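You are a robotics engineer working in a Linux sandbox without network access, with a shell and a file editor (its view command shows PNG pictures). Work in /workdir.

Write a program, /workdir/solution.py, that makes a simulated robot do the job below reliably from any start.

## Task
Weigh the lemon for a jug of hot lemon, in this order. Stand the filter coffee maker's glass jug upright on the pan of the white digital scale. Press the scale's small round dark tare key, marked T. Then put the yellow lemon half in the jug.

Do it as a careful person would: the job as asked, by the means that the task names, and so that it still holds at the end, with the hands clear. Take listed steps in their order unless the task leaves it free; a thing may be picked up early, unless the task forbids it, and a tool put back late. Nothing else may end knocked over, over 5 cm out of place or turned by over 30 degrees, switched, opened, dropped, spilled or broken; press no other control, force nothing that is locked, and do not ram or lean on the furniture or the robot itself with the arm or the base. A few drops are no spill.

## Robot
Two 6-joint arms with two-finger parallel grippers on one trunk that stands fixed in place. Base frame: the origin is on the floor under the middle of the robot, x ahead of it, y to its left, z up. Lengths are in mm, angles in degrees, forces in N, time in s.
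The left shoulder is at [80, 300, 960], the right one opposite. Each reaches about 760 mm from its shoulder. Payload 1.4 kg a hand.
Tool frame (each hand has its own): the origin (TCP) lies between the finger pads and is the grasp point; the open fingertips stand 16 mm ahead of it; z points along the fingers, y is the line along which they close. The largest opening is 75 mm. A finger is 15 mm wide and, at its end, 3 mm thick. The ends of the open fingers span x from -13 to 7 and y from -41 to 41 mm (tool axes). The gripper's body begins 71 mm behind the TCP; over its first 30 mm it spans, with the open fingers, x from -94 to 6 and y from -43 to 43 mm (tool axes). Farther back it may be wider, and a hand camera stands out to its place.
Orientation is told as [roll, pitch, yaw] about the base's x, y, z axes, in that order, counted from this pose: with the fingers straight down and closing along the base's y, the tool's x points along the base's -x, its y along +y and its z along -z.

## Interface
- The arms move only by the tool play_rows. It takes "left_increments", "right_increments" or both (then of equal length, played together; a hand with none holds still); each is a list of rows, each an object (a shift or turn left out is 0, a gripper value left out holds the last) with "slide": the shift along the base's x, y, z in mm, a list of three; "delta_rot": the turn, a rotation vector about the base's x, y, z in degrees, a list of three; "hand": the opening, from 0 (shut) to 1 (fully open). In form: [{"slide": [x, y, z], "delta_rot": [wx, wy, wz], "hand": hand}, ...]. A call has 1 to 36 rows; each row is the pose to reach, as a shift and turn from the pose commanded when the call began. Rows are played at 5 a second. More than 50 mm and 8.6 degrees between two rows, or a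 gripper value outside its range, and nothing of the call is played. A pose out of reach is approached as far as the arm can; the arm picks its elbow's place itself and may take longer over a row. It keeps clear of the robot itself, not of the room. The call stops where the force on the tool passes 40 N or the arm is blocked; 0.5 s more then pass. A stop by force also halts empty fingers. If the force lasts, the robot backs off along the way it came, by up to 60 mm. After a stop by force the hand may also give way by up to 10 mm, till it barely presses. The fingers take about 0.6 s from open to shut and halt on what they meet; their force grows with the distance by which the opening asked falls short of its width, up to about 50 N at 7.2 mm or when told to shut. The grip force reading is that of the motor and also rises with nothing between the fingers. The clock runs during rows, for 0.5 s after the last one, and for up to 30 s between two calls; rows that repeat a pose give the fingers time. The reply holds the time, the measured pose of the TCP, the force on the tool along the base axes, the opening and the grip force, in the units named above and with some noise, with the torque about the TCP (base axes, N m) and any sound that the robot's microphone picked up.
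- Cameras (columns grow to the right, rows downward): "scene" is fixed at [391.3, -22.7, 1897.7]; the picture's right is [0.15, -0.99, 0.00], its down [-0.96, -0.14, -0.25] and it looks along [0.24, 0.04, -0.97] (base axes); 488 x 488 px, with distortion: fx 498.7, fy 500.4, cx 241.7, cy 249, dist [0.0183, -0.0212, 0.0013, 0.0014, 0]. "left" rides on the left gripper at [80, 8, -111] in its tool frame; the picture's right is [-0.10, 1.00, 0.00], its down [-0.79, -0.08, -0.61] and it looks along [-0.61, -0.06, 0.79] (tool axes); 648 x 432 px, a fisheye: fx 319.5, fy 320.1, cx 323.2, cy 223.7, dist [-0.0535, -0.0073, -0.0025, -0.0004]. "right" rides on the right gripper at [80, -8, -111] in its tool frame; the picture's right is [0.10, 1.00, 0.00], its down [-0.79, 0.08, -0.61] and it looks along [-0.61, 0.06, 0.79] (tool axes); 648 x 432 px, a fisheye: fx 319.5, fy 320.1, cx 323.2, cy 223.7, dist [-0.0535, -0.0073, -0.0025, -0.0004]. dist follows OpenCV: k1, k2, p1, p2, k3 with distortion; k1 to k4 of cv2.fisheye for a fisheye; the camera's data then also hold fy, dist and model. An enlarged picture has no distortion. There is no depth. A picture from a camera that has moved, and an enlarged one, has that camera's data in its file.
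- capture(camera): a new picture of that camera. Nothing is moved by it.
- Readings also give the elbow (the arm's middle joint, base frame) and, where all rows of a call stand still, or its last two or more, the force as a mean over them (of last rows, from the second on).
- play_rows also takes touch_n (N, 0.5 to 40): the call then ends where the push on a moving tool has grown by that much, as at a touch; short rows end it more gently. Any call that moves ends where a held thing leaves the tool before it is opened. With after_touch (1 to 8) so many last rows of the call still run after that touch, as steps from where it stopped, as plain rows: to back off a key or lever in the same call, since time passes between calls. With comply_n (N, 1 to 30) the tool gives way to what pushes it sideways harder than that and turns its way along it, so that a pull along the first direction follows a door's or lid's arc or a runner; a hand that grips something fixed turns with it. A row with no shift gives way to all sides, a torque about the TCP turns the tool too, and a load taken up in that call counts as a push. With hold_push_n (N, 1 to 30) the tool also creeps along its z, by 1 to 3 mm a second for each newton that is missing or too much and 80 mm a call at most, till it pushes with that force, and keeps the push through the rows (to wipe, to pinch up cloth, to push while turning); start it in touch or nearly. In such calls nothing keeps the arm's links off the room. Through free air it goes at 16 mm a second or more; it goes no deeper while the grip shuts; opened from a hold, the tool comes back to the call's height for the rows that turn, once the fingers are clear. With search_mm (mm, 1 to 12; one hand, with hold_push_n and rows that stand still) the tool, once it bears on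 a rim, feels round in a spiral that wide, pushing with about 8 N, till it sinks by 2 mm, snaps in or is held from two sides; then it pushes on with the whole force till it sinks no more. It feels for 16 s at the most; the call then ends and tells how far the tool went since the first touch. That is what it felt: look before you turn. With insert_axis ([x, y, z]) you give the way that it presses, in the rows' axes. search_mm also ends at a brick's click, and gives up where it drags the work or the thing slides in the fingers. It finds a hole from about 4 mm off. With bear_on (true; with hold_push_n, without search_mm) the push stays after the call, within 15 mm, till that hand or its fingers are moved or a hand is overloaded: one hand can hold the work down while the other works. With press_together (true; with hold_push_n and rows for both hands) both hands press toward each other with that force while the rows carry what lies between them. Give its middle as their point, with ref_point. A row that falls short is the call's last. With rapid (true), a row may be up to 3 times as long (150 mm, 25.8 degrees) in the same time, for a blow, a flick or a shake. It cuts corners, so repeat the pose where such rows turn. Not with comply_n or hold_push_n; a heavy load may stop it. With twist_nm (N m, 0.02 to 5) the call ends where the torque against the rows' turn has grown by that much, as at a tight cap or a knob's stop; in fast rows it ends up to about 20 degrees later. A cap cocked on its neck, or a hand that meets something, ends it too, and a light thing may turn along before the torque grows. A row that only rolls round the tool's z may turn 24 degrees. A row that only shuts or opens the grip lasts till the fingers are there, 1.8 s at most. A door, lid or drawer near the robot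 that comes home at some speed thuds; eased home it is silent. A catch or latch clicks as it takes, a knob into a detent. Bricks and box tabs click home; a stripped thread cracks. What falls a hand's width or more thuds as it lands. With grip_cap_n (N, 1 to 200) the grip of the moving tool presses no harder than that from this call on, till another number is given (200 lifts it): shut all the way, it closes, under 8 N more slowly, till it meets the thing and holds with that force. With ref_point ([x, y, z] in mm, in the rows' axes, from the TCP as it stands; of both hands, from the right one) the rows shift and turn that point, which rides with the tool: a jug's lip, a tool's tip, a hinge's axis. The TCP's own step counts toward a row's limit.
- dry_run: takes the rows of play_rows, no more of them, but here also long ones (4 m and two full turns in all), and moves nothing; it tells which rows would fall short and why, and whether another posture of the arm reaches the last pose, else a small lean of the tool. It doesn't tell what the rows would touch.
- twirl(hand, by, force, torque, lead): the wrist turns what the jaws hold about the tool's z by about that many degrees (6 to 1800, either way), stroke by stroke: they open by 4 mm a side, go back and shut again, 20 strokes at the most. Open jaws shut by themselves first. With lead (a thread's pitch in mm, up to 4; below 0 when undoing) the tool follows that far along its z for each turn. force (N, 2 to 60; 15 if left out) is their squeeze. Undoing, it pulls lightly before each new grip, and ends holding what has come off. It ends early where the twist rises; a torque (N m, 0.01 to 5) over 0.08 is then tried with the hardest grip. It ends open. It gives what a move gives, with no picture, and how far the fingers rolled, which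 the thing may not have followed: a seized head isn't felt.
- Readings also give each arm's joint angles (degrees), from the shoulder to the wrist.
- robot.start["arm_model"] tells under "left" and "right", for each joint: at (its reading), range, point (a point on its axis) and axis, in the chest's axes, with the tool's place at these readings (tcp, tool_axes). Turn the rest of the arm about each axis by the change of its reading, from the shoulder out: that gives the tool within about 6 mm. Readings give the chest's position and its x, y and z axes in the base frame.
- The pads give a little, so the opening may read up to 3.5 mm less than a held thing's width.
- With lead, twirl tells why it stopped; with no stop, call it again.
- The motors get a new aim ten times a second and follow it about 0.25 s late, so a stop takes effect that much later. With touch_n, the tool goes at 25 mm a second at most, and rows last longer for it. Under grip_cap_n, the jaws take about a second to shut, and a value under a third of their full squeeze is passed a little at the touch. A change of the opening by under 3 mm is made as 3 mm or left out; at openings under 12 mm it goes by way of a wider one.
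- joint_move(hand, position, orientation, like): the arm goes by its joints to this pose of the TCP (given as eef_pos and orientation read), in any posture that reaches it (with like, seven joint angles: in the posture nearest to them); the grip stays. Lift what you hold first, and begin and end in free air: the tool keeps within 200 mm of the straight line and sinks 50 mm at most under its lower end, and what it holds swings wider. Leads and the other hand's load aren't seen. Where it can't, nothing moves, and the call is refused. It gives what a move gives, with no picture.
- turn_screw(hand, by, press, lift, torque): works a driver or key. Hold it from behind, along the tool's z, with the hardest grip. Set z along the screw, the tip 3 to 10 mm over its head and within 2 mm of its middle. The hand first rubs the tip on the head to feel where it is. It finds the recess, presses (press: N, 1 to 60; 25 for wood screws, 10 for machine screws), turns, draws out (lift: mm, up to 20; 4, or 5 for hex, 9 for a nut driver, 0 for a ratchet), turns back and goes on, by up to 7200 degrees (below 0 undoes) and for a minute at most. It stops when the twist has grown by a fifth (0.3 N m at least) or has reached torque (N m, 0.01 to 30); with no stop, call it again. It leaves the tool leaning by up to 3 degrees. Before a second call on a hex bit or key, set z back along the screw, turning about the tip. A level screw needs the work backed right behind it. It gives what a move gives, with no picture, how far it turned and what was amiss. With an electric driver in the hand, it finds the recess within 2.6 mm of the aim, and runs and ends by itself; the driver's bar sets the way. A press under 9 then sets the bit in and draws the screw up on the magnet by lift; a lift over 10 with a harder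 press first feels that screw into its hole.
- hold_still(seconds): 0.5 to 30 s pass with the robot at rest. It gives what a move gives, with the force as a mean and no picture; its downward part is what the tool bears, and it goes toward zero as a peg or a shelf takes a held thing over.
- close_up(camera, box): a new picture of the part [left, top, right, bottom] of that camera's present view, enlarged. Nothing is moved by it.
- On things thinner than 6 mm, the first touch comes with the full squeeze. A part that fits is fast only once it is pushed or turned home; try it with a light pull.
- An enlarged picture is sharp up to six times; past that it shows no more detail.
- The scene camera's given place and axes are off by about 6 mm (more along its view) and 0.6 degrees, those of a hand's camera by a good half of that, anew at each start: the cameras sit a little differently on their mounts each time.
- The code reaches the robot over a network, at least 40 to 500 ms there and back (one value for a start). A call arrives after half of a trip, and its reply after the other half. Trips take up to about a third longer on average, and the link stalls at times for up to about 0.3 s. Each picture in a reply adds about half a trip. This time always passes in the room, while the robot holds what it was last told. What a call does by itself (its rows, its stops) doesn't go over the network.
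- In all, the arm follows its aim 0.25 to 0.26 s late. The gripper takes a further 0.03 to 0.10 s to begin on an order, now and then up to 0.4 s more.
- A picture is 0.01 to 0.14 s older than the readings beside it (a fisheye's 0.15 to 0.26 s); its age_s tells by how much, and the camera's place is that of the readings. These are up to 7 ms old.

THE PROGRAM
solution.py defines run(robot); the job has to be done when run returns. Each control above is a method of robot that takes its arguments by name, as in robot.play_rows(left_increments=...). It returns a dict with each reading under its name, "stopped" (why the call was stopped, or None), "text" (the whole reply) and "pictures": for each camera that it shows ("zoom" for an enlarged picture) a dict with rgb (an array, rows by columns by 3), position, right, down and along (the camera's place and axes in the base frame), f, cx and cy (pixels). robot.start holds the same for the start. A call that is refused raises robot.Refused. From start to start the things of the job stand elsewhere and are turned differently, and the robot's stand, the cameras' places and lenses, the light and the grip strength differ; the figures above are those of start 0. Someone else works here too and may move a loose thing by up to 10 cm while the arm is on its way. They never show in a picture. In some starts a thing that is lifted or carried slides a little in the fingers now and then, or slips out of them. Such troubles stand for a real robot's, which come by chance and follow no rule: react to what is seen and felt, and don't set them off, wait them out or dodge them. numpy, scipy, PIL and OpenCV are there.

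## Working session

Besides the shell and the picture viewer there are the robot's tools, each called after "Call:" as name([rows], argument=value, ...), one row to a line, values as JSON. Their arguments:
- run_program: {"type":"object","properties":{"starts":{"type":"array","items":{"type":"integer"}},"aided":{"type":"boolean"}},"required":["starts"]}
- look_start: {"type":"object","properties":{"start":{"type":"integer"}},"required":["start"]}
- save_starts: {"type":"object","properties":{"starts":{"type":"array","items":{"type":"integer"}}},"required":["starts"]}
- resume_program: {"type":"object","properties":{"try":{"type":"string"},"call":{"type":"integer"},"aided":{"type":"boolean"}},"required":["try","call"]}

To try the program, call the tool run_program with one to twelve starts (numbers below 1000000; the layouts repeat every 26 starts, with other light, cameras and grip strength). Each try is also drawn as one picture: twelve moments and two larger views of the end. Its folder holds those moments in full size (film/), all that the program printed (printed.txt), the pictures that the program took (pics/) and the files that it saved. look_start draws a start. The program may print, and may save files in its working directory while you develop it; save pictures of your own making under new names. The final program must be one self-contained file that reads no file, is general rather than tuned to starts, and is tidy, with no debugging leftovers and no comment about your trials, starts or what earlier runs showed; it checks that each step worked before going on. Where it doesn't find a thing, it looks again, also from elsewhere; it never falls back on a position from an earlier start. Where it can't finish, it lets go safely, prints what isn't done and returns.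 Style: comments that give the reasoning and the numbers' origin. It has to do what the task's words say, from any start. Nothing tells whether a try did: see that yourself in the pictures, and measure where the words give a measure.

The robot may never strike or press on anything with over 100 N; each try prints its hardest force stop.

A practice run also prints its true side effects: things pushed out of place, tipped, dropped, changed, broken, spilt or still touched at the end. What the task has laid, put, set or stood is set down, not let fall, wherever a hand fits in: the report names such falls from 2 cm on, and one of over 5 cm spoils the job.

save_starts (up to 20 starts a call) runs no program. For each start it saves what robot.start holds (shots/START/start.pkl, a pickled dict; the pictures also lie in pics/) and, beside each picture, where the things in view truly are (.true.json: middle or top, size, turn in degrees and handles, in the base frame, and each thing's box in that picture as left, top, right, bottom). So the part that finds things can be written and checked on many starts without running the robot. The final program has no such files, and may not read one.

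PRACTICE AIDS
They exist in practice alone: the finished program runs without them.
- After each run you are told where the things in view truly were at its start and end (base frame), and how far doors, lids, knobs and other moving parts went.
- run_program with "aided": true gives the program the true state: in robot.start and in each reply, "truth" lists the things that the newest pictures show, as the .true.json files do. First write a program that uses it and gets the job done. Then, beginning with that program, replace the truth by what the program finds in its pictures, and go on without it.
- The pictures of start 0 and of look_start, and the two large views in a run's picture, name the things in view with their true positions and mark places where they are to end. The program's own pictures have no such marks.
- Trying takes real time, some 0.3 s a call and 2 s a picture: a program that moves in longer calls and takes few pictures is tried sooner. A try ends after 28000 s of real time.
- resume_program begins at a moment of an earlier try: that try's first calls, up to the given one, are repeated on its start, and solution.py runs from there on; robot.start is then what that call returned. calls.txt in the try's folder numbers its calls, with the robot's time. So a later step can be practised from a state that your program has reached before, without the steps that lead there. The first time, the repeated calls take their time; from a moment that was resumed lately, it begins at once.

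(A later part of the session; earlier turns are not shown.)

View /workdir/dev/m0.png

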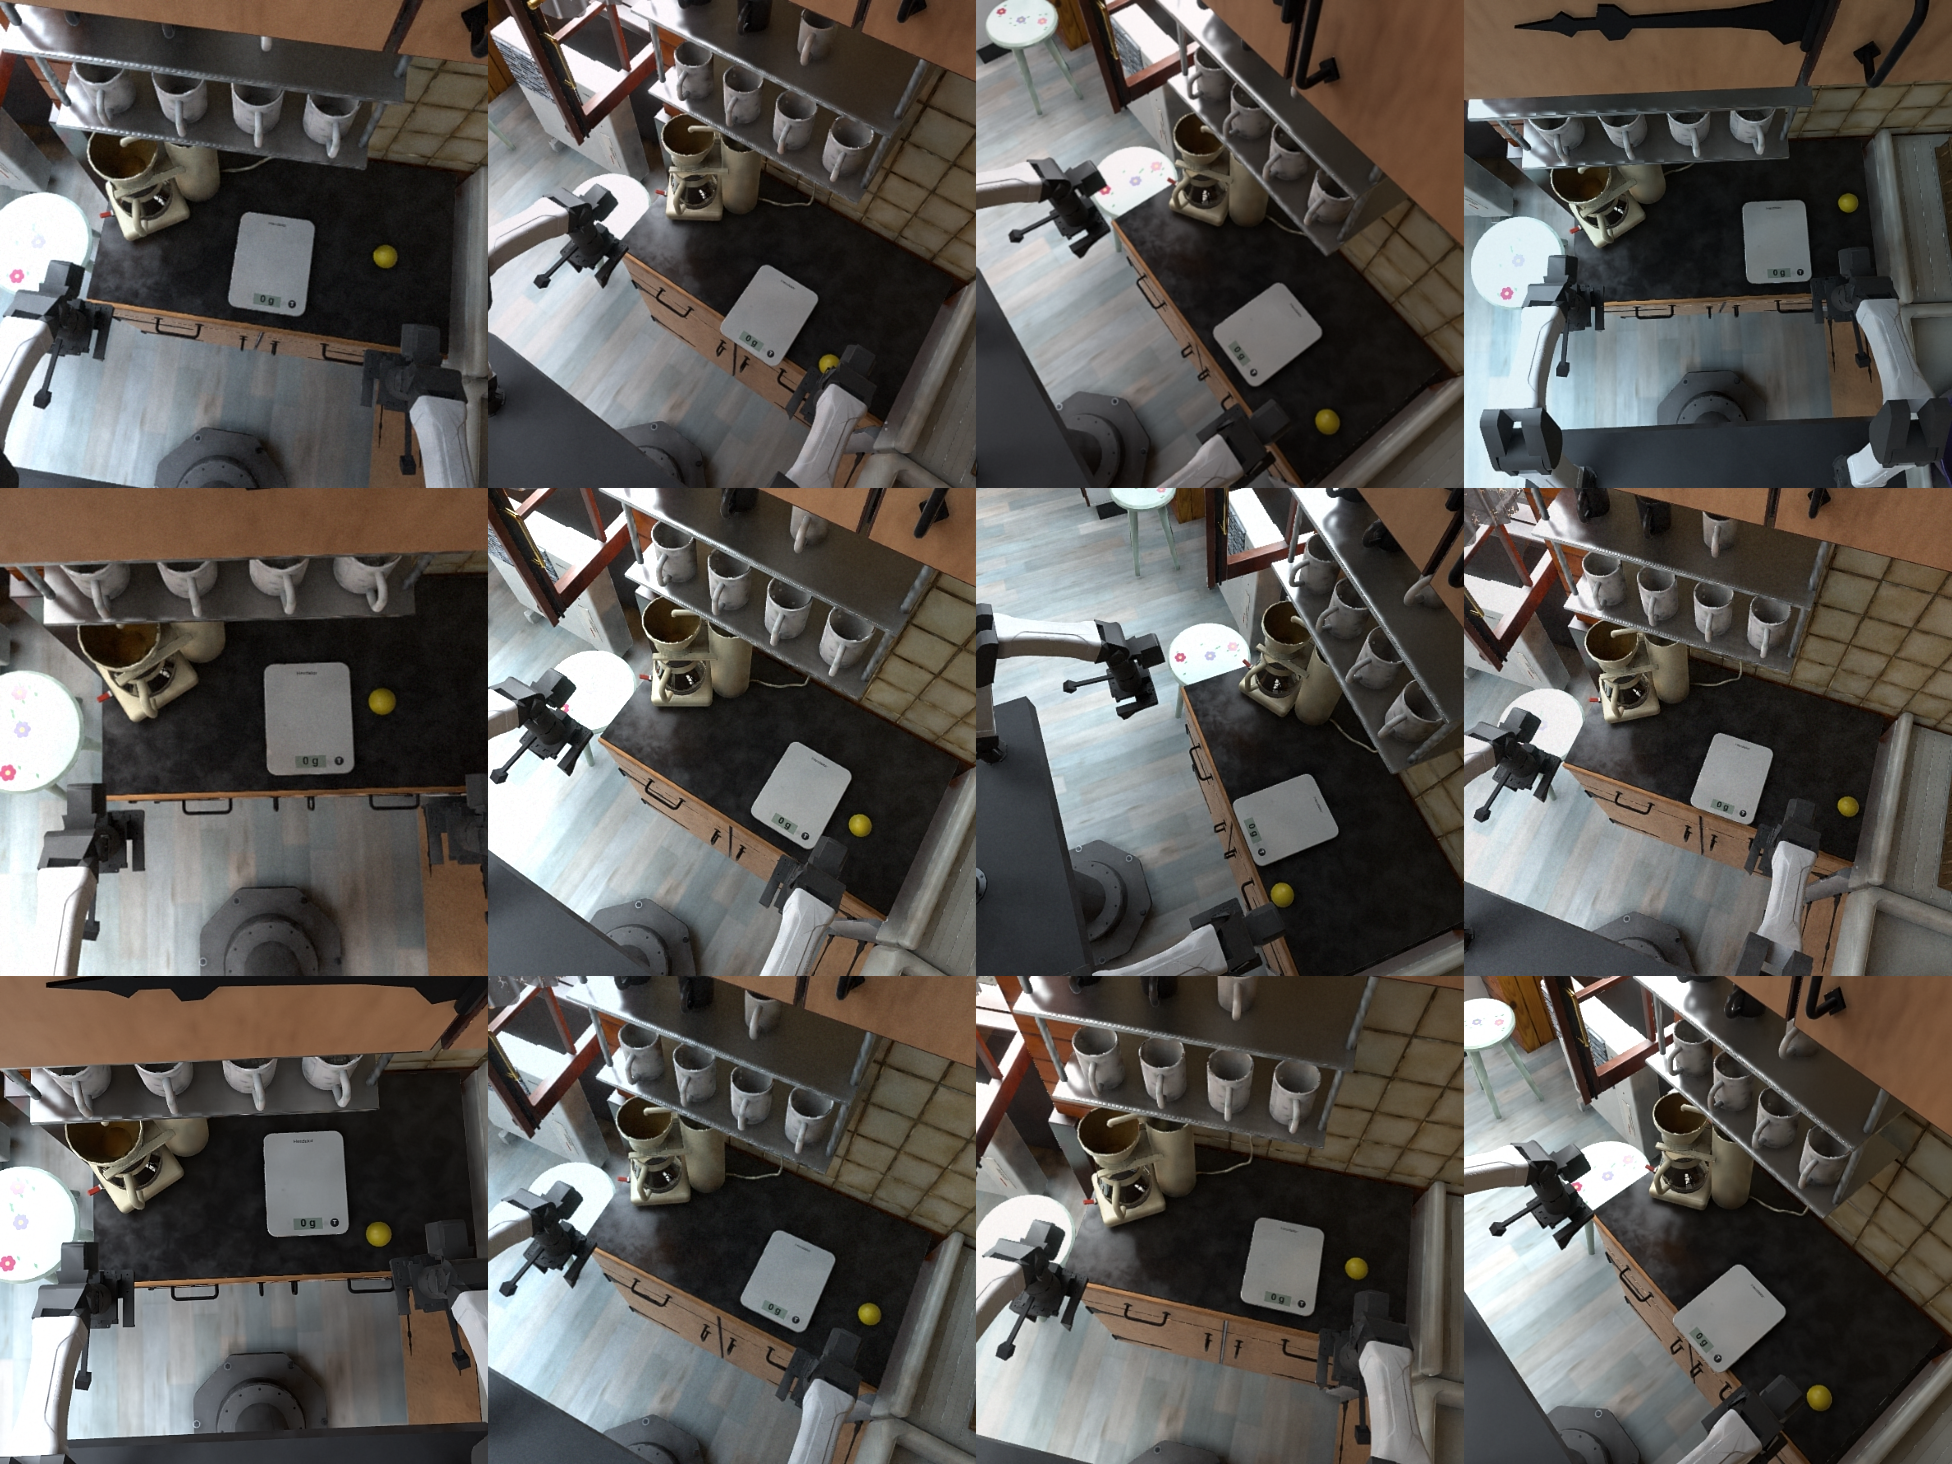

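View /workdir/dev/m12.png

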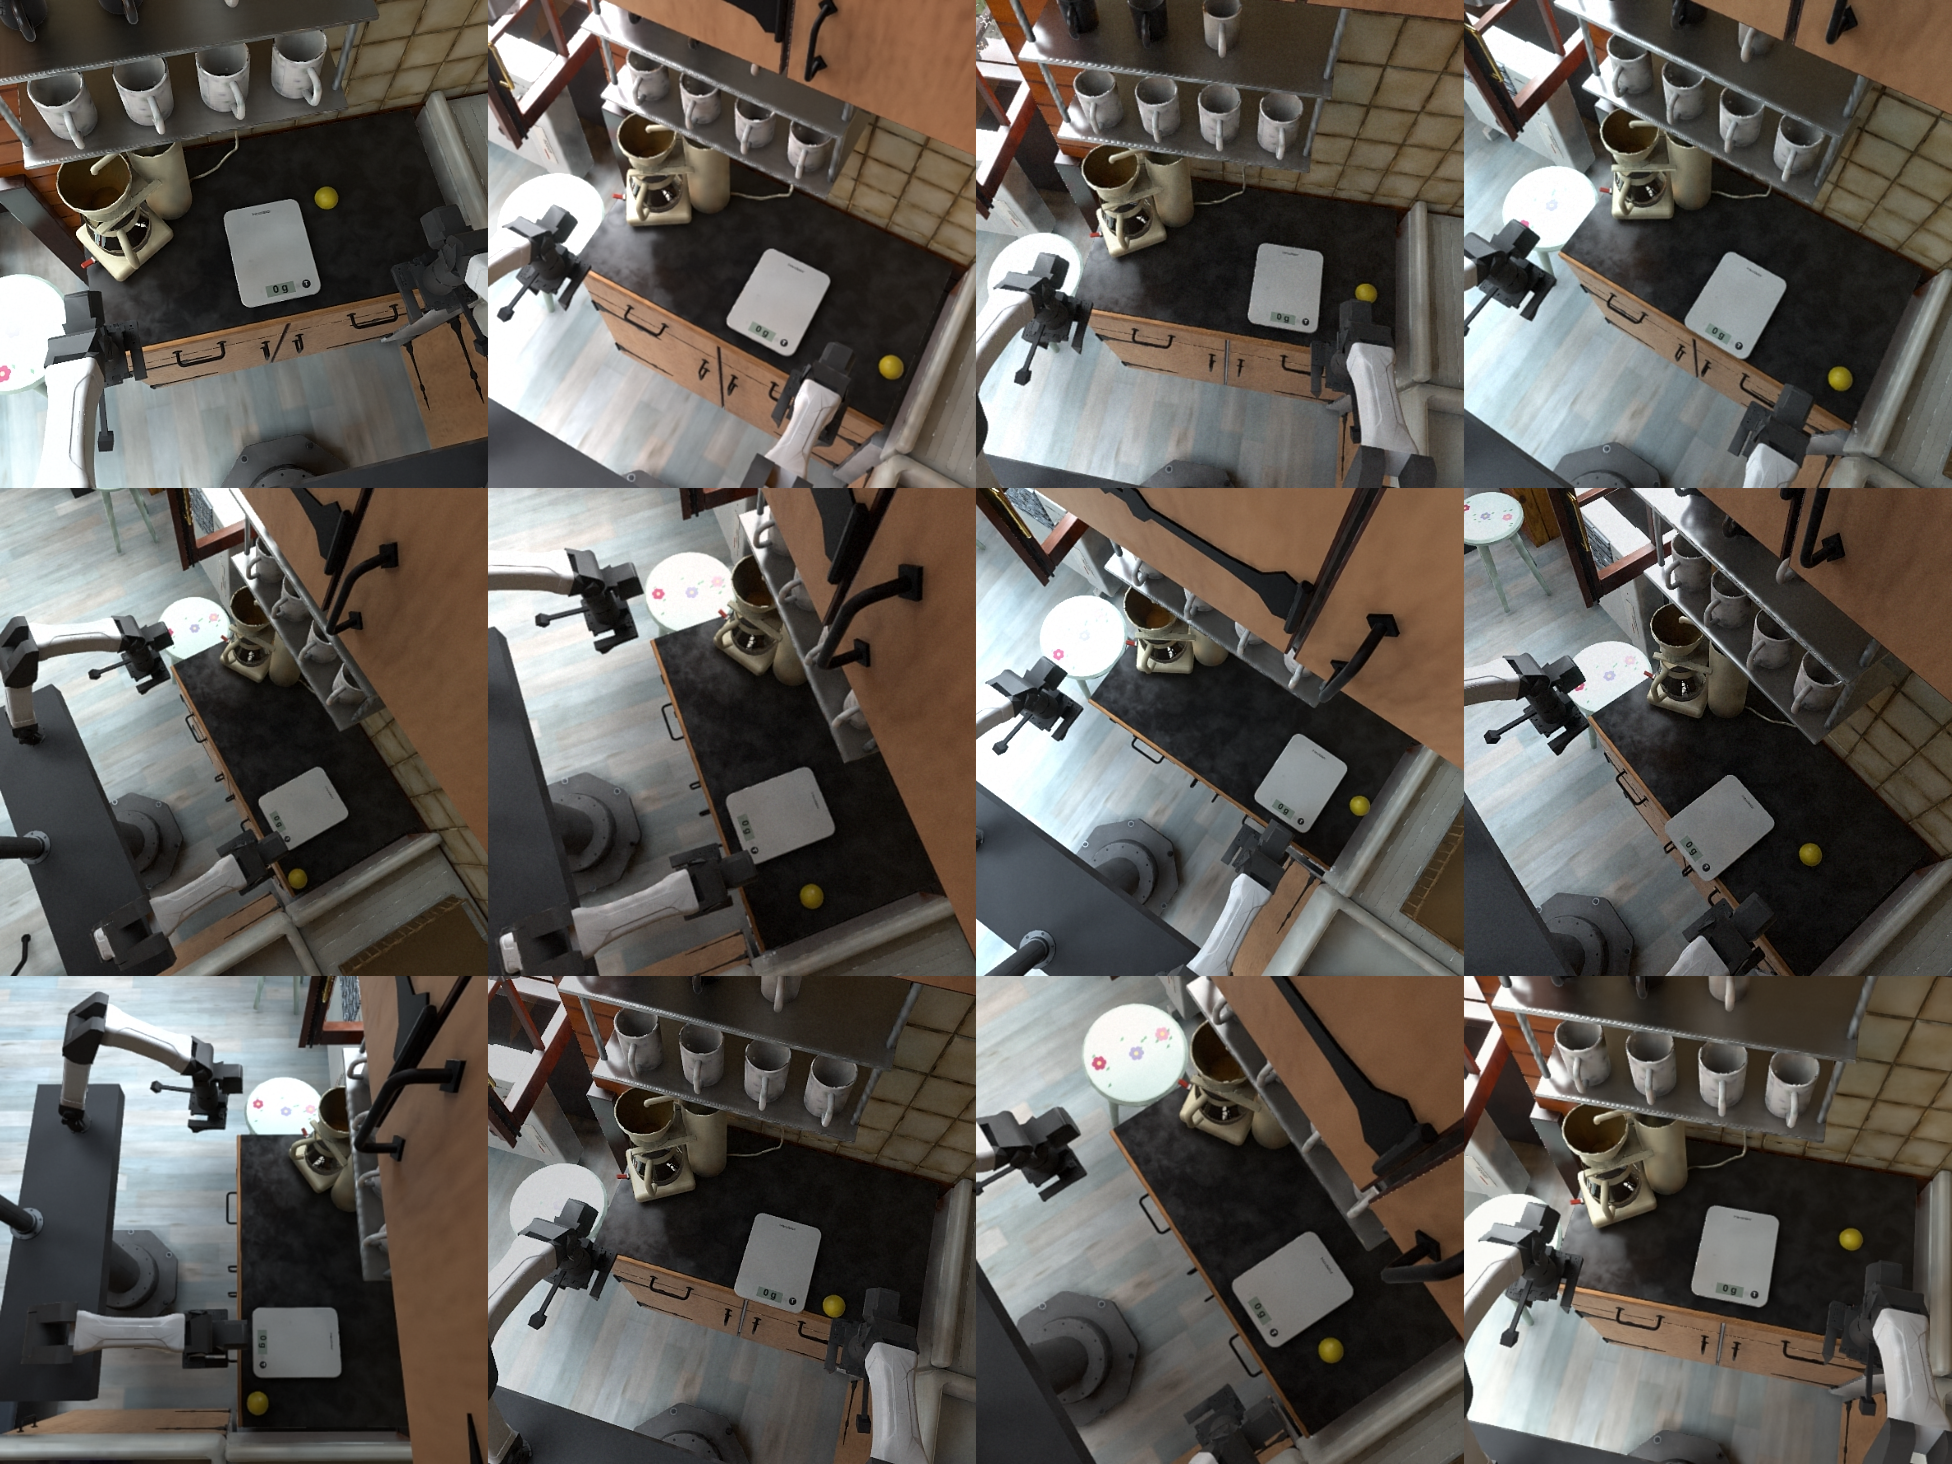

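```bash
cd /workdir; cat > dev/kin.py <<'E'
import numpy as np, pickle
from scipy.spatial.transform import Rotation as Rot
from scipy.optimize import least_squares
R0=np.diag([-1.,1,-1])
def rpy2R(o): return Rot.from_euler('xyz',o,degrees=True).as_matrix()@R0
def R2rpy(R): return Rot.from_matrix(R@R0.T).as_euler('xyz',degrees=True)
def rv(v): return Rot.from_rotvec(np.radians(v)).as_matrix()
S=pickle.load(open('/workdir/shots/0/start.pkl','rb'))
class Arm:
    def __init__(s,m):
        s.at=np.array(m['at']); s.rg=np.array(m['range']); s.pt=np.array(m['point'])+[0,0,960]; s.ax=np.array(m['axis'])
        s.tcp=np.array(m['tcp'])+[0,0,960]; s.R=np.array(m['tool_axes']).T
        s.J=[0,1,3,4,5,6]
    def fk(s,q,pts=False):
        R=np.eye(3);t=np.zeros(3);P=[]
        for j in s.J:
            P.append(R@s.pt[j]+t)
            Rj=rv(s.ax[j]/np.linalg.norm(s.ax[j])*(q[j]-s.at[j]))
            t=R@(s.pt[j]-Rj@s.pt[j])+t; R=R@Rj
        if pts: return P+[R@s.tcp+t]
        return R@s.tcp+t,R@s.R
    def ik(s,p,R,q0=None):
        q0=s.at.copy() if q0 is None else np.array(q0,float)
        def f(x):
            q=np.zeros(7);q[s.J]=x
            a,b=s.fk(q)
            return np.r_[a-p,3*np.degrees(Rot.from_matrix(b@R.T).as_rotvec())]
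        lo,hi=s.rg[s.J,0],s.rg[s.J,1]
        r=least_squares(f,np.clip(q0[s.J],lo+.1,hi-.1),bounds=(lo,hi))
        q=np.zeros(7);q[s.J]=r.x
        return q,np.linalg.norm(r.fun)
L=Arm(S['arm_model']['left']);Rr=Arm(S['arm_model']['right'])
def tool(yaw,lean,roll=0):
    "fingers lean from straight down toward heading yaw"
    return rv([0,0,yaw])@rv([0,-lean,0])@R0@rv([0,0,roll])
if __name__=='__main__':
    np.set_printoptions(precision=0,suppress=True)
    for lean in (30,45,60,75,90):
        for p,yaw in (([613,235,903],12),([713,235,903],12),([713,185,903],12),([560,200,903],12),([620,-42+60,883],-45),([620,-312+70,883],-50),([680,-241+70,883],-50),([600,-312+30,883],-20)):
            q,e=L.ik(np.array(p),tool(yaw,lean)); print(lean,p,yaw,q,round(e,1))
    print('right, down')
    for p in ([717,-300,806],[700,-477,806],[548,-414,806],[728,-173,900],[728,-173,1010],[678,-42,1010],[678,-42,900],[728,-241,1010],[800,-300,806]):
        for lean in (0,15):
            q,e=Rr.ik(np.array(p),tool(0,lean)); print(p,lean,q,round(e,1))
E
python3 dev/kin.py
cat > solution.py <<'E'
import numpy as np, pickle
from scipy.spatial.transform import Rotation as Rot
R0=np.diag([-1.,1,-1])
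def rpy2R(o): return Rot.from_euler('xyz',o,degrees=True).as_matrix()@R0
def rv(v): return Rot.from_rotvec(np.radians(v)).as_matrix()
def tool(yaw,lean,roll=0): return rv([0,0,yaw])@rv([0,-lean,0])@R0@rv([0,0,roll])
def run(robot):
    cmd={h:(np.array(robot.start[h+'_eef_pos']),rpy2R(robot.start[h+'_orientation'])) for h in ('left','right')}
    def go(h,p,R,g=None):
        p0,Rc=cmd[h]; d=np.array(p)-p0; w=np.degrees(Rot.from_matrix(R@Rc.T).as_rotvec())
        n=int(max(np.linalg.norm(d)/25,np.linalg.norm(w)/6))+1
        rows=[dict(slide=list(d*min(i,n)/n),delta_rot=list(w*min(i,n)/n)) for i in range(1,n+3)]
        if g is not None:
            for r in rows: r['hand']=g
        r=robot.play_rows(**{h+'_increments':rows}); cmd[h]=(np.array(p,float),R)
        print('GO',h,p,list(r['pictures'])); print(r['text']); return r
    r=robot.close_up(camera='scene',box=[80,120,230,270]); print(r['text'], r.keys())
    print({k:v for k,v in r['pictures']['zoom'].items() if k!='rgb'}, r['pictures']['zoom']['rgb'].shape)
    robot.close_up(camera='scene',box=[210,200,340,330])
    robot.close_up(camera='scene',box=[345,215,425,295])
    go('left',[540,215,960],tool(12,30)); r=robot.capture(camera='left'); print(r['text'])
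    go('left',[560,215,930],tool(12,60)); robot.capture(camera='left')
    robot.close_up(camera='left',box=[180,150,468,432])
    go('left',[600,100,1000],tool(45,30)); robot.capture(camera='left')
    go('left',[640,120,940],tool(50,45)); robot.capture(camera='left')
    robot.close_up(camera='left',box=[180,150,468,432])
    go('right',[600,-100,930],tool(0,0)); robot.capture(camera='right')
    go('right',[600,-100,1000],tool(80,30)); robot.capture(camera='right')
    robot.capture(camera='scene')
E
```

```text
30 [613, 235, 903] 12 [  8.  52.   0.  50.  50. 100.  18.] 0.0
30 [713, 235, 903] 12 [ 7. 73.  0. 14. 54. 99. 15.] 39.4
30 [713, 185, 903] 12 [ 12.  74.   0.  14.  53. 101.  19.] 44.4
30 [560, 200, 903] 12 [ 13.  39.   0.  72.  41. 102.  22.] 0.0
30 [620, 18, 883] -45 [ 25.  74.   0.  14.  58.  80. -17.] 20.0
30 [620, -242, 883] -50 [44. 81.  0. 14. 28. 87. -5.] 108.9
30 [680, -171, 883] -50 [ 37.  81.   0.  14.  28.  84. -10.] 109.2
30 [600, -282, 883] -20 [ 49.  82.   0.  14.  27. 102.  21.] 122.7
45 [613, 235, 903] 12 [ 10.  38.   0.  81.  19. 105.  16.] 0.0
45 [713, 235, 903] 12 [  8.  74.   0.  14.  48. 104.  14.] 4.8
45 [713, 185, 903] 12 [ 13.  74.   0.  14.  47. 107.  18.] 10.8
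45 [560, 200, 903] 12 [ 16.  28.   0.  95.  15. 109.  20.] 0.0
45 [620, 18, 883] -45 [ 24.  58.   0.  49.  30.  75. -15.] 0.0
45 [620, -242, 883] -50 [43. 83.  0. 14. 21. 86. -4.] 76.3
45 [680, -171, 883] -50 [36. 83.  0. 14. 21. 81. -8.] 77.2
45 [600, -282, 883] -20 [ 50.  84.   0.  14.  19. 107.  17.] 93.8
60 [613, 235, 903] 12 [ 12.  32.   0. 101. -10. 110.  12.] 0.0
60 [713, 235, 903] 12 [ 10.  53.   0.  63.   6. 109.  11.] 0.0
60 [713, 185, 903] 12 [ 15.  57.   0.  56.  10. 113.  14.] 0.0
60 [560, 200, 903] 12 [ 18.  24.   0. 113. -13. 116.  16.] 0.0
60 [620, 18, 883] -45 [ 22.  48.   0.  78.  -4.  71. -12.] 0.0
60 [620, -242, 883] -50 [43. 85.  0. 14. 12. 85. -3.] 46.1
60 [680, -171, 883] -50 [35. 85.  0. 14. 12. 79. -6.] 47.5
60 [600, -282, 883] -20 [ 51.  86.   0.  14.   9. 112.  12.] 67.8
75 [613, 235, 903] 12 [ 13.  33.   0. 114. -40. 114.   7.] 0.0
75 [713, 235, 903] 12 [ 11.  50.   0.  82. -26. 112.   6.] 0.0
75 [713, 185, 903] 12 [ 16.  53.   0.  77. -23. 117.   8.] 0.0
75 [560, 200, 903] 12 [ 20.  26.   0. 125. -44. 121.   9.] 0.0
75 [620, 18, 883] -45 [ 21.  47.   0.  93. -34.  67.  -7.] 0.0
75 [620, -242, 883] -50 [43. 88.  0. 14. -0. 84. -2.] 20.3
75 [680, -171, 883] -50 [35. 88.  0. 14. -0. 76. -4.] 22.6
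75 [600, -282, 883] -20 [ 52.  89.   0.  14.  -3. 116.   7.] 47.1
90 [613, 235, 903] 12 [ 14.  41.   0. 120. -71. 116.  -0.] 0.0
90 [713, 235, 903] 12 [ 11.  55.   0.  90. -55. 113.  -0.] 0.0
90 [713, 185, 903] 12 [ 17.  57.   0.  85. -52. 119.  -0.] 0.0
90 [560, 200, 903] 12 [ 22.  36.   0. 131. -77. 124.  -0.] 0.0
90 [620, 18, 883] -45 [ 20.  53.   0.  99. -63.  65.  -0.] 0.0
90 [620, -242, 883] -50 [ 43.  94.   0.  14. -18.  83.  -0.] 4.8
90 [680, -171, 883] -50 [ 34.  94.   0.  14. -18.  75.  -0.] 7.9
90 [600, -282, 883] -20 [ 53.  94.   0.  14. -19. 118.   1.] 36.4
right, down
[717, -300, 806] 0 [ 0. 82.  0. 14. 57. 90. -0.] 98.7
[717, -300, 806] 15 [ 0. 82.  0. 14. 52. 90. -0.] 62.2
[700, -477, 806] 0 [-14.  82.   0.  14.  56.  90. -16.] 101.9
[700, -477, 806] 15 [-15.  83.   0.  14.  51.  86. -15.] 66.6
[548, -414, 806] 0 [-12.  80.   0.  14.  84.  90. -12.] 8.8
[548, -414, 806] 15 [-13.  55.   0.  62.  48.  87. -13.] 0.0
[728, -173, 900] 0 [10. 74.  0. 14. 59. 90. 11.] 122.8
[728, -173, 900] 15 [11. 74.  0. 14. 54. 93. 10.] 86.8
[728, -173, 1010] 0 [10. 64.  0. 14. 63. 90. 11.] 145.6
[728, -173, 1010] 15 [11. 64.  0. 14. 57. 93. 10.] 109.5
[678, -42, 1010] 0 [21. 64.  0. 14. 65. 90. 24.] 138.8
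[678, -42, 1010] 15 [23. 64.  0. 14. 60. 96. 21.] 104.8
[678, -42, 900] 0 [21. 73.  0. 14. 61. 90. 23.] 115.6
[678, -42, 900] 15 [23. 74.  0. 14. 57. 96. 21.] 81.6
[728, -241, 1010] 0 [ 5. 64.  0. 14. 64. 90.  5.] 141.2
[728, -241, 1010] 15 [ 5. 64.  0. 14. 59. 91.  5.] 104.5
[800, -300, 806] 0 [ 0. 84.  0. 14. 43. 90.  0.] 147.4
[800, -300, 806] 15 [ 0. 85.  0. 14. 37. 90. -0.] 112.0
```

Call:
run_program(starts=[0], aided=true)

```text
start 0: the program ran to its end; ended at 21 s after 18 calls; force stops 0; side effects: none; picture: runs/004_start0/film.png
truly, at the start (base frame, mm): coffee jug middle [740.0, 251.0, 892.0], turned -168.0 degrees; kitchen scale pan top [678.0, -48.0, 808.0], turned -90.0 degrees; kitchen scale tare button middle [574.0, -103.0, 809.0], slid to -0.0 (shut 0.0, open 2.0); lemon half middle [717.0, -300.0, 803.0], turned 47.0 degrees; corner cupboard second drawer middle [643.0, -250.0, 678.0], slid to 0.0 (shut 0.0, open 266.0); coffee maker switch middle [714.0, 336.0, 814.0], turned to 0.0 degrees (shut 0.0, open 50.0); corner cupboard first drawer middle [643.0, 150.0, 678.0], slid to 0.0 (shut 0.0, open 266.0); kitchen scale middle [660.0, -48.0, 799.0], turned -90.0 degrees; coffee filter cone middle [764.0, 256.0, 1023.0], turned -148.0 degrees; filter coffee maker middle [789.0, 216.0, 944.0], turned -148.0 degrees
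truly, at the end (base frame, mm): coffee jug middle [740.0, 251.0, 892.0], turned -168.0 degrees; kitchen scale pan top [678.0, -48.0, 808.0], turned -90.0 degrees; kitchen scale tare button middle [574.0, -103.0, 809.0], slid to -0.0 (shut 0.0, open 2.0); lemon half middle [717.0, -300.0, 803.0], turned 47.0 degrees; filter coffee maker middle [789.0, 216.0, 944.0], turned -148.0 degrees; coffee maker switch middle [714.0, 336.0, 814.0], turned to 0.0 degrees (shut 0.0, open 50.0); coffee filter cone middle [764.0, 256.0, 1023.0], turned -148.0 degrees; corner cupboard first drawer middle [643.0, 150.0, 678.0], slid to 0.0 (shut 0.0, open 266.0); kitchen scale middle [660.0, -48.0, 799.0], turned -90.0 degrees; filter coffee maker cord middle [907.0, 16.0, 817.0]; corner cupboard second drawer middle [643.0, -250.0, 678.0], slid to 0.0 (shut 0.0, open 266.0); filter coffee maker plug middle [948.0, -20.0, 930.0], turned -90.0 degrees; mug middle [783.0, 132.0, 1228.0], turned -170.0 degrees; mug middle [783.0, 247.0, 1228.0], turned -170.0 degrees; mug middle [783.0, 17.0, 1228.0], turned -170.0 degrees; mug middle [783.0, -93.0, 1228.0], turned -170.0 degrees
truly, parts that move: kitchen scale tare button slides from 0 (shut) to 2 (open) mm: -0 at the start, -0 to -0 on the way, -0 at the end; corner cupboard second drawer slides from 0 (shut) to 266 (open) mm: 0 at the start, 0 to 0 on the way, 0 at the end; coffee maker switch turns from 0 (shut) to 50 (open) degrees: 0 at the start, 0 to 0 on the way, 0 at the end; corner cupboard first drawer slides from 0 (shut) to 266 (open) mm: 0 at the start, 0 to 0 on the way, 0 at the end
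11.86, -6.22, 0.67]
left_wrist_torque: [-0.05, 0.04, 0.02]
left_grip_width: 74.9
left_grip_force: 0.1
left_joint angles: [23.7, 58.8, 0.0, 43.0, 49.4, 136.3, 49.9]
left_elbow: [285.0, 201.1, 1096.9]
right_eef_pos: [397.7, -299.6, 885.4]
right_orientation: [-0.4, -0.3, 0.6]
right_wrist_force: [-0.3, -0.3, -0.4]
right_mean force: [-0.1, -0.04, 0.13]
right_wrist_torque: [0.02, 0.01, 0.01]
right_grip_width: 74.9
right_grip_force: 0.1
right_joint angles: [0.3, 26.6, 0.0, 93.3, 59.8, 90.4, -0.3]
right_elbow: [198.0, -299.0, 1196.0]
left joints allow a turn about the tool's z of: [30.0, -60.0]
chest position: [-0.0, -0.0, 960.1]
chest axes: [[1.0, 0.0, 0.0], [0.0, 1.0, 0.0], [0.0, 0.0, 1.0]]
GO right [600, -100, 930] []
clock: 15.4
left_eef_pos: [626.3, 157.1, 905.9]
left_orientation: [3.0, -52.9, 37.5]
left_wrist_force: [8.2, -5.4, 1.0]
left_wrist_torque: [-0.05, 0.03, 0.02]
left_grip_width: 74.9
left_grip_force: 0.1
left_joint angles: [23.7, 58.0, 0.0, 44.4, 48.2, 136.3, 49.9]
left_elbow: [283.0, 202.0, 1099.9]
right_eef_pos: [499.6, -199.8, 911.1]
right_orientation: [-0.1, -0.8, 0.3]
right_wrist_force: [-7.0, -1.2, -0.7]
right_wrist_torque: [-0.01, -0.02, 0.05]
right_grip_width: 74.9
right_grip_force: 0.1
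right_joint angles: [11.8, 58.0, 0.0, 33.9, 87.4, 90.2, 11.6]
right_elbow: [299.1, -249.8, 1100.1]
right hand out of reach, approached as far as the arm can: row 7 (row 7: joint 4 at its end (1 is at the shoulder); short by 22.0 mm and 0.0 degrees)
right joints allow a turn about the tool's z of: [110.0, -130.0]
chest position: [-0.0, -0.0, 960.1]
chest axes: [[1.0, 0.0, 0.0], [0.0, 1.0, 0.0], [0.0, 0.0, 1.0]]
GO right [600, -100, 1000] []
clock: 20.1
left_eef_pos: [626.2, 157.0, 906.2]
left_orientation: [2.9, -52.9, 37.5]
left_wrist_force: [7.5, -4.0, 0.1]
left_mean force: [7.63, -3.77, 0.45]
left_wrist_torque: [-0.02, 0.07, 0.0]
left_grip_width: 74.9
left_grip_force: 0.1
left_joint angles: [23.7, 58.0, 0.0, 44.4, 48.2, 136.3, 49.9]
left_elbow: [283.0, 202.0, 1099.9]
right_eef_pos: [498.8, -197.7, 974.5]
right_orientation: [0.2, -29.6, 80.0]
right_wrist_force: [-1.9, 0.4, -2.2]
right_mean force: [-4.4, 0.42, -2.91]
right_wrist_torque: [-0.05, 0.01, -0.05]
right_grip_width: 74.9
right_grip_force: 0.1
right_joint angles: [7.8, 35.7, 0.0, 59.0, 75.7, 61.9, -69.9]
right_elbow: [233.0, -276.0, 1174.2]
right joints allow a turn about the tool's z of: [190.0, -40.0]
chest position: [-0.0, -0.0, 960.1]
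chest axes: [[1.0, 0.0, 0.0], [0.0, 1.0, 0.0], [0.0, 0.0, 1.0]]
```

```bash
cd /workdir; ls runs/004_start0 runs/004_start0/pics; cat runs/004_start0/calls.txt; head -60 runs/004_start0/printed.txt | cut -c1-900; grep -E "GO|left_eef|left_ori|reach|stop" runs/004_start0/printed.txt | cut -c1-200
```

```text
runs/004_start0:
calls.txt
film
film.png
pics
printed.txt
solution.py

runs/004_start0/pics:
000_left.json
000_left.png
000_right.json
000_right.png
000_scene.json
000_scene.png
001_zoom.json
001_zoom.png
002_zoom.json
002_zoom.png
003_zoom.json
003_zoom.png
005_left.json
005_left.png
008_left.json
008_left.png
009_zoom.json
009_zoom.png
011_left.json
011_left.png
014_left.json
014_left.png
015_zoom.json
015_zoom.png
017_right.json
017_right.png
020_right.json
020_right.png
021_scene.json
021_scene.png
1 0.2 s close_up
2 0.7 s close_up
3 1.1 s close_up
4 4.1 s play_rows
5 4.4 s capture
6 6.8 s play_rows
7 7.1 s capture
8 7.6 s close_up
9 9.8 s play_rows
10 10.1 s capture
11 12.1 s play_rows
12 12.4 s capture
13 12.9 s close_up
14 15.4 s play_rows
15 15.7 s capture
16 20.1 s play_rows
17 20.5 s capture
18 20.9 s capture
3.26 times; it has an f, cx and cy of its own dict_keys(['stopped', 'text', '3.26 times; it has an f, cx and cy of its own', 'truth', 'pictures'])
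{'position': array([ 391.3,  -22.7, 1897.7]), 'right': array([ 0.1458, -0.9893,  0.    ]), 'down': array([-0.9591, -0.1414, -0.2453]), 'along': array([ 0.2427,  0.0358, -0.9695]), 'f': 1623.5, 'cx': 526.1, 'cy': 419.2, 'age_s': 0.12} (488, 488, 3)
GO left [540, 215, 960] []
clock: 4.1
left_eef_pos: [537.5, 216.2, 962.9]
left_orientation: [-0.3, -29.9, 11.8]
left_wrist_force: [-5.7, 2.0, -1.8]
left_mean force: [-6.97, 2.11, -2.06]
left_wrist_torque: [0.02, 0.01, -0.04]
left_grip_width: 74.9
left_grip_force: 0.1
left_joint angles: [12.0, 31.1, 0.0, 70.7, 50.3, 101.4, 20.9]
left_elbow: [213.1, 267.0, 1185.9]
right_eef_pos: [397.7, -299.6, 885.4]
right_orientation: [-0.4, -0.3, 0.6]
right_wrist_force: [-0.3, -0.2, -0.3]
right_mean force: [-0.33, 0.02, 0.12]
right_wrist_torque: [0.0, -0.01, 0.0]
right_grip_width: 74.9
right_grip_force: 0.1
right_joint angles: [0.3, 26.6, 0.0, 93.3, 59.8, 90.4, -0.3]
right_elbow: [198.0, -299.0, 1196.0]
left joints allow a turn about the tool's z of: [140.0, -90.0]
chest position: [-0.0, -0.0, 960.1]
chest axes: [[1.0, 0.0, 0.0], [0.0, 1.0, 0.0], [0.0, 0.0, 1.0]]
taken
GO left [560, 215, 930] []
clock: 6.8
left_eef_pos: [561.1, 215.2, 923.5]
left_orientation: [-0.2, -59.1, 12.5]
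left_wrist_force: [4.5, -0.7, 0.1]
left_mean force: [6.16, -1.48, -1.01]
left_wrist_torque: [-0.03, 0.02, -0.04]
left_grip_width: 74.9
left_grip_force: 0.1
left_joint angles: [16.0, 21.1, 0.0, 110.6, -7.4, 113.9, 15.6]
left_elbow: [170.0, 267.8, 1206.0]
right_eef_pos: [397.7, -299.6, 885.4]
right_orientation: [-0.4, -0.3, 0.6]
right_wrist_force: [-0.5, 0.4, 0.7]
right_mean force: [-0.3, 0.23, -0.14]
right_wrist_torque: [0.01, -0.06, 0.0]
right_grip_width: 74.9
right_grip_force: 0.1
right_joint angles: [0.3, 26.6, 0.0, 93.3, 59.8, 90.4, -0.3]
right_elbow: [198.0, -299.0, 1196.0]
left joints allow a turn about the tool's z of: [130.0, -100.0]
chest position: [-0.0, -0.0, 960.1]
chest axes: [[1.0, 0.0, 0.0], [0.0, 1.0, 0.0], [0.0, 0.0, 1.0]]
GO left [600, 100, 1000] []
clock: 9.8
left_eef_pos: [589.2, 135.1, 985.4]
left_orientation: [-4.1, -39.8, 37.3]
left_wrist_force: [-5.2, 3.4, -1.0]
left_wrist_torque: [-0.01, -0.01, -0.06]
left_grip_width: 74.9
left_grip_force: 0.1
left_joint angles: [23.2, 58.6, 0.0, 19.4, 75.8, 121.4, 51.5]
left_elbow: [284.9, 202.9, 1098.0]
left hand out of reach, approached as far as the arm can: row 6 (row 6: the arm can't take that pose from this posture; short by 9.0 mm and 3.0 degrees)
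3.26 times; it has an f, cx and cy of its own dict_keys(['stopped', 'text', '3.26 times; it has an f, cx and cy of its own', 'truth', 'pictures'])
GO left [540, 215, 960] []
left_eef_pos: [537.5, 216.2, 962.9]
left_orientation: [-0.3, -29.9, 11.8]
GO left [560, 215, 930] []
left_eef_pos: [561.1, 215.2, 923.5]
left_orientation: [-0.2, -59.1, 12.5]
GO left [600, 100, 1000] []
left_eef_pos: [589.2, 135.1, 985.4]
left_orientation: [-4.1, -39.8, 37.3]
left hand out of reach, approached as far as the arm can: row 6 (row 6: the arm can't take that pose from this posture; short by 9.0 mm and 3.0 degrees)
GO left [640, 120, 940] []
left_eef_pos: [625.9, 156.8, 904.1]
left_orientation: [3.9, -52.6, 36.8]
GO right [600, -100, 930] []
left_eef_pos: [626.3, 157.1, 905.9]
left_orientation: [3.0, -52.9, 37.5]
right hand out of reach, approached as far as the arm can: row 7 (row 7: joint 4 at its end (1 is at the shoulder); short by 22.0 mm and 0.0 degrees)
GO right [600, -100, 1000] []
left_eef_pos: [626.2, 157.0, 906.2]
left_orientation: [2.9, -52.9, 37.5]
```

View /workdir/runs/004_start0/film.png

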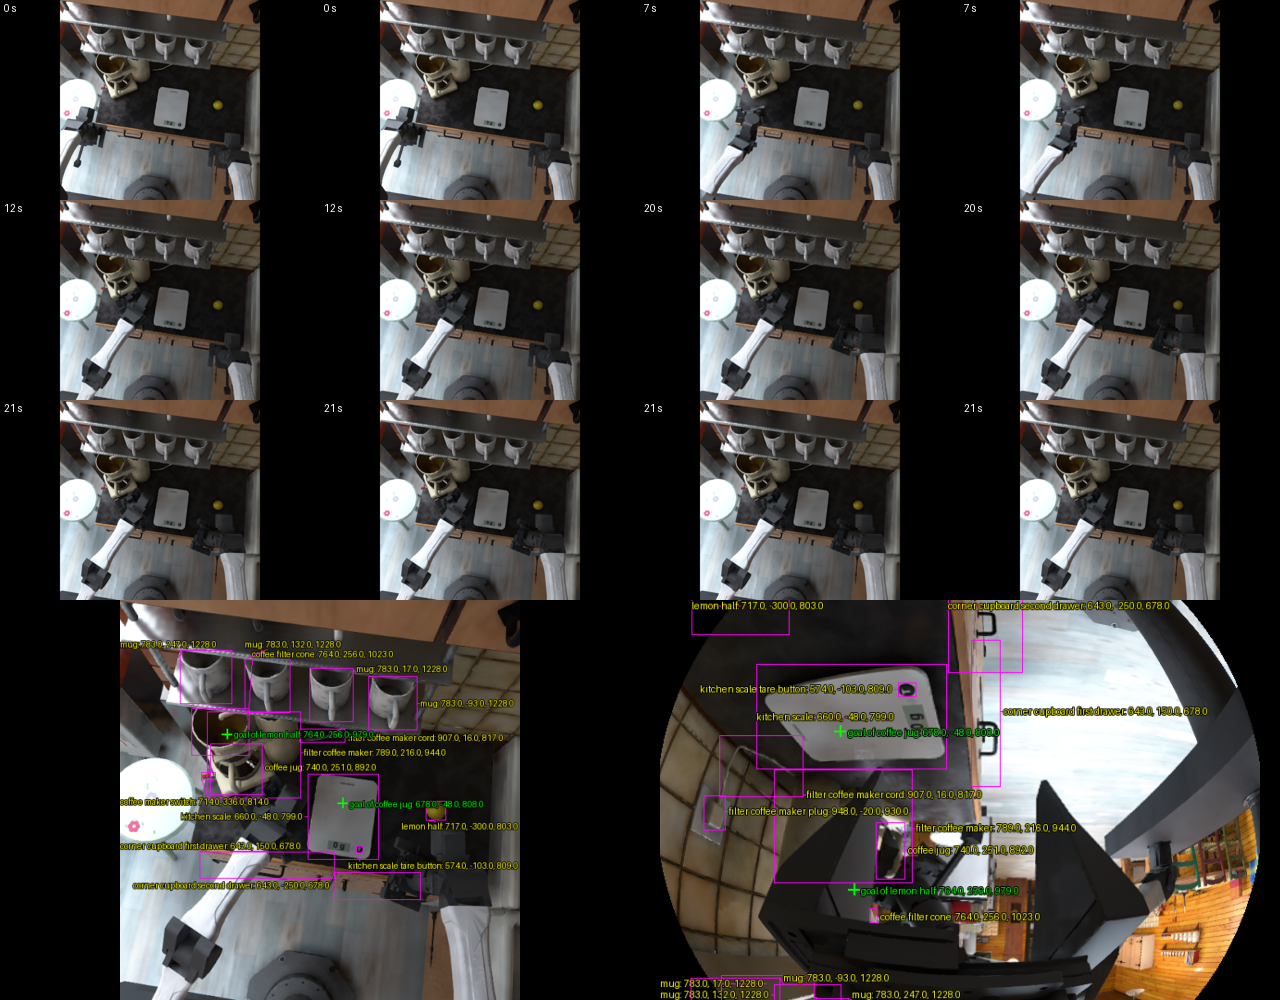

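```bash
cd /workdir; cat > dev/mont.py <<'E'
import sys,cv2,numpy as np
out=sys.argv[1];cols=int(sys.argv[2]);fs=sys.argv[3:]
ims=[cv2.imread(f) for f in fs]
H=max(i.shape[0] for i in ims);W=max(i.shape[1] for i in ims)
T=[]
for f,i in zip(fs,ims):
    c=np.zeros((H,W,3),np.uint8);c[:i.shape[0],:i.shape[1]]=i
    p=f.split('/');cv2.putText(c,(p[-3][:14]+' ' if len(p)>2 else '')+p[-1][:-4],(3,12),0,.45,(0,255,255),1);T.append(c)
while len(T)%cols:T.append(np.zeros_like(T[0]))
cv2.imwrite(out,np.vstack([np.hstack(T[r:r+cols]) for r in range(0,len(T),cols)]))
E
P=runs/004_start0/pics; python3 dev/mont.py dev/a.png 3 $P/00[123]_zoom.png;  python3 dev/mont.py dev/b.png 3 $P/005_left.png $P/008_left.png $P/009_zoom.png $P/011_left.png $P/014_left.png $P/015_zoom.png
```

```text
(no output)
```

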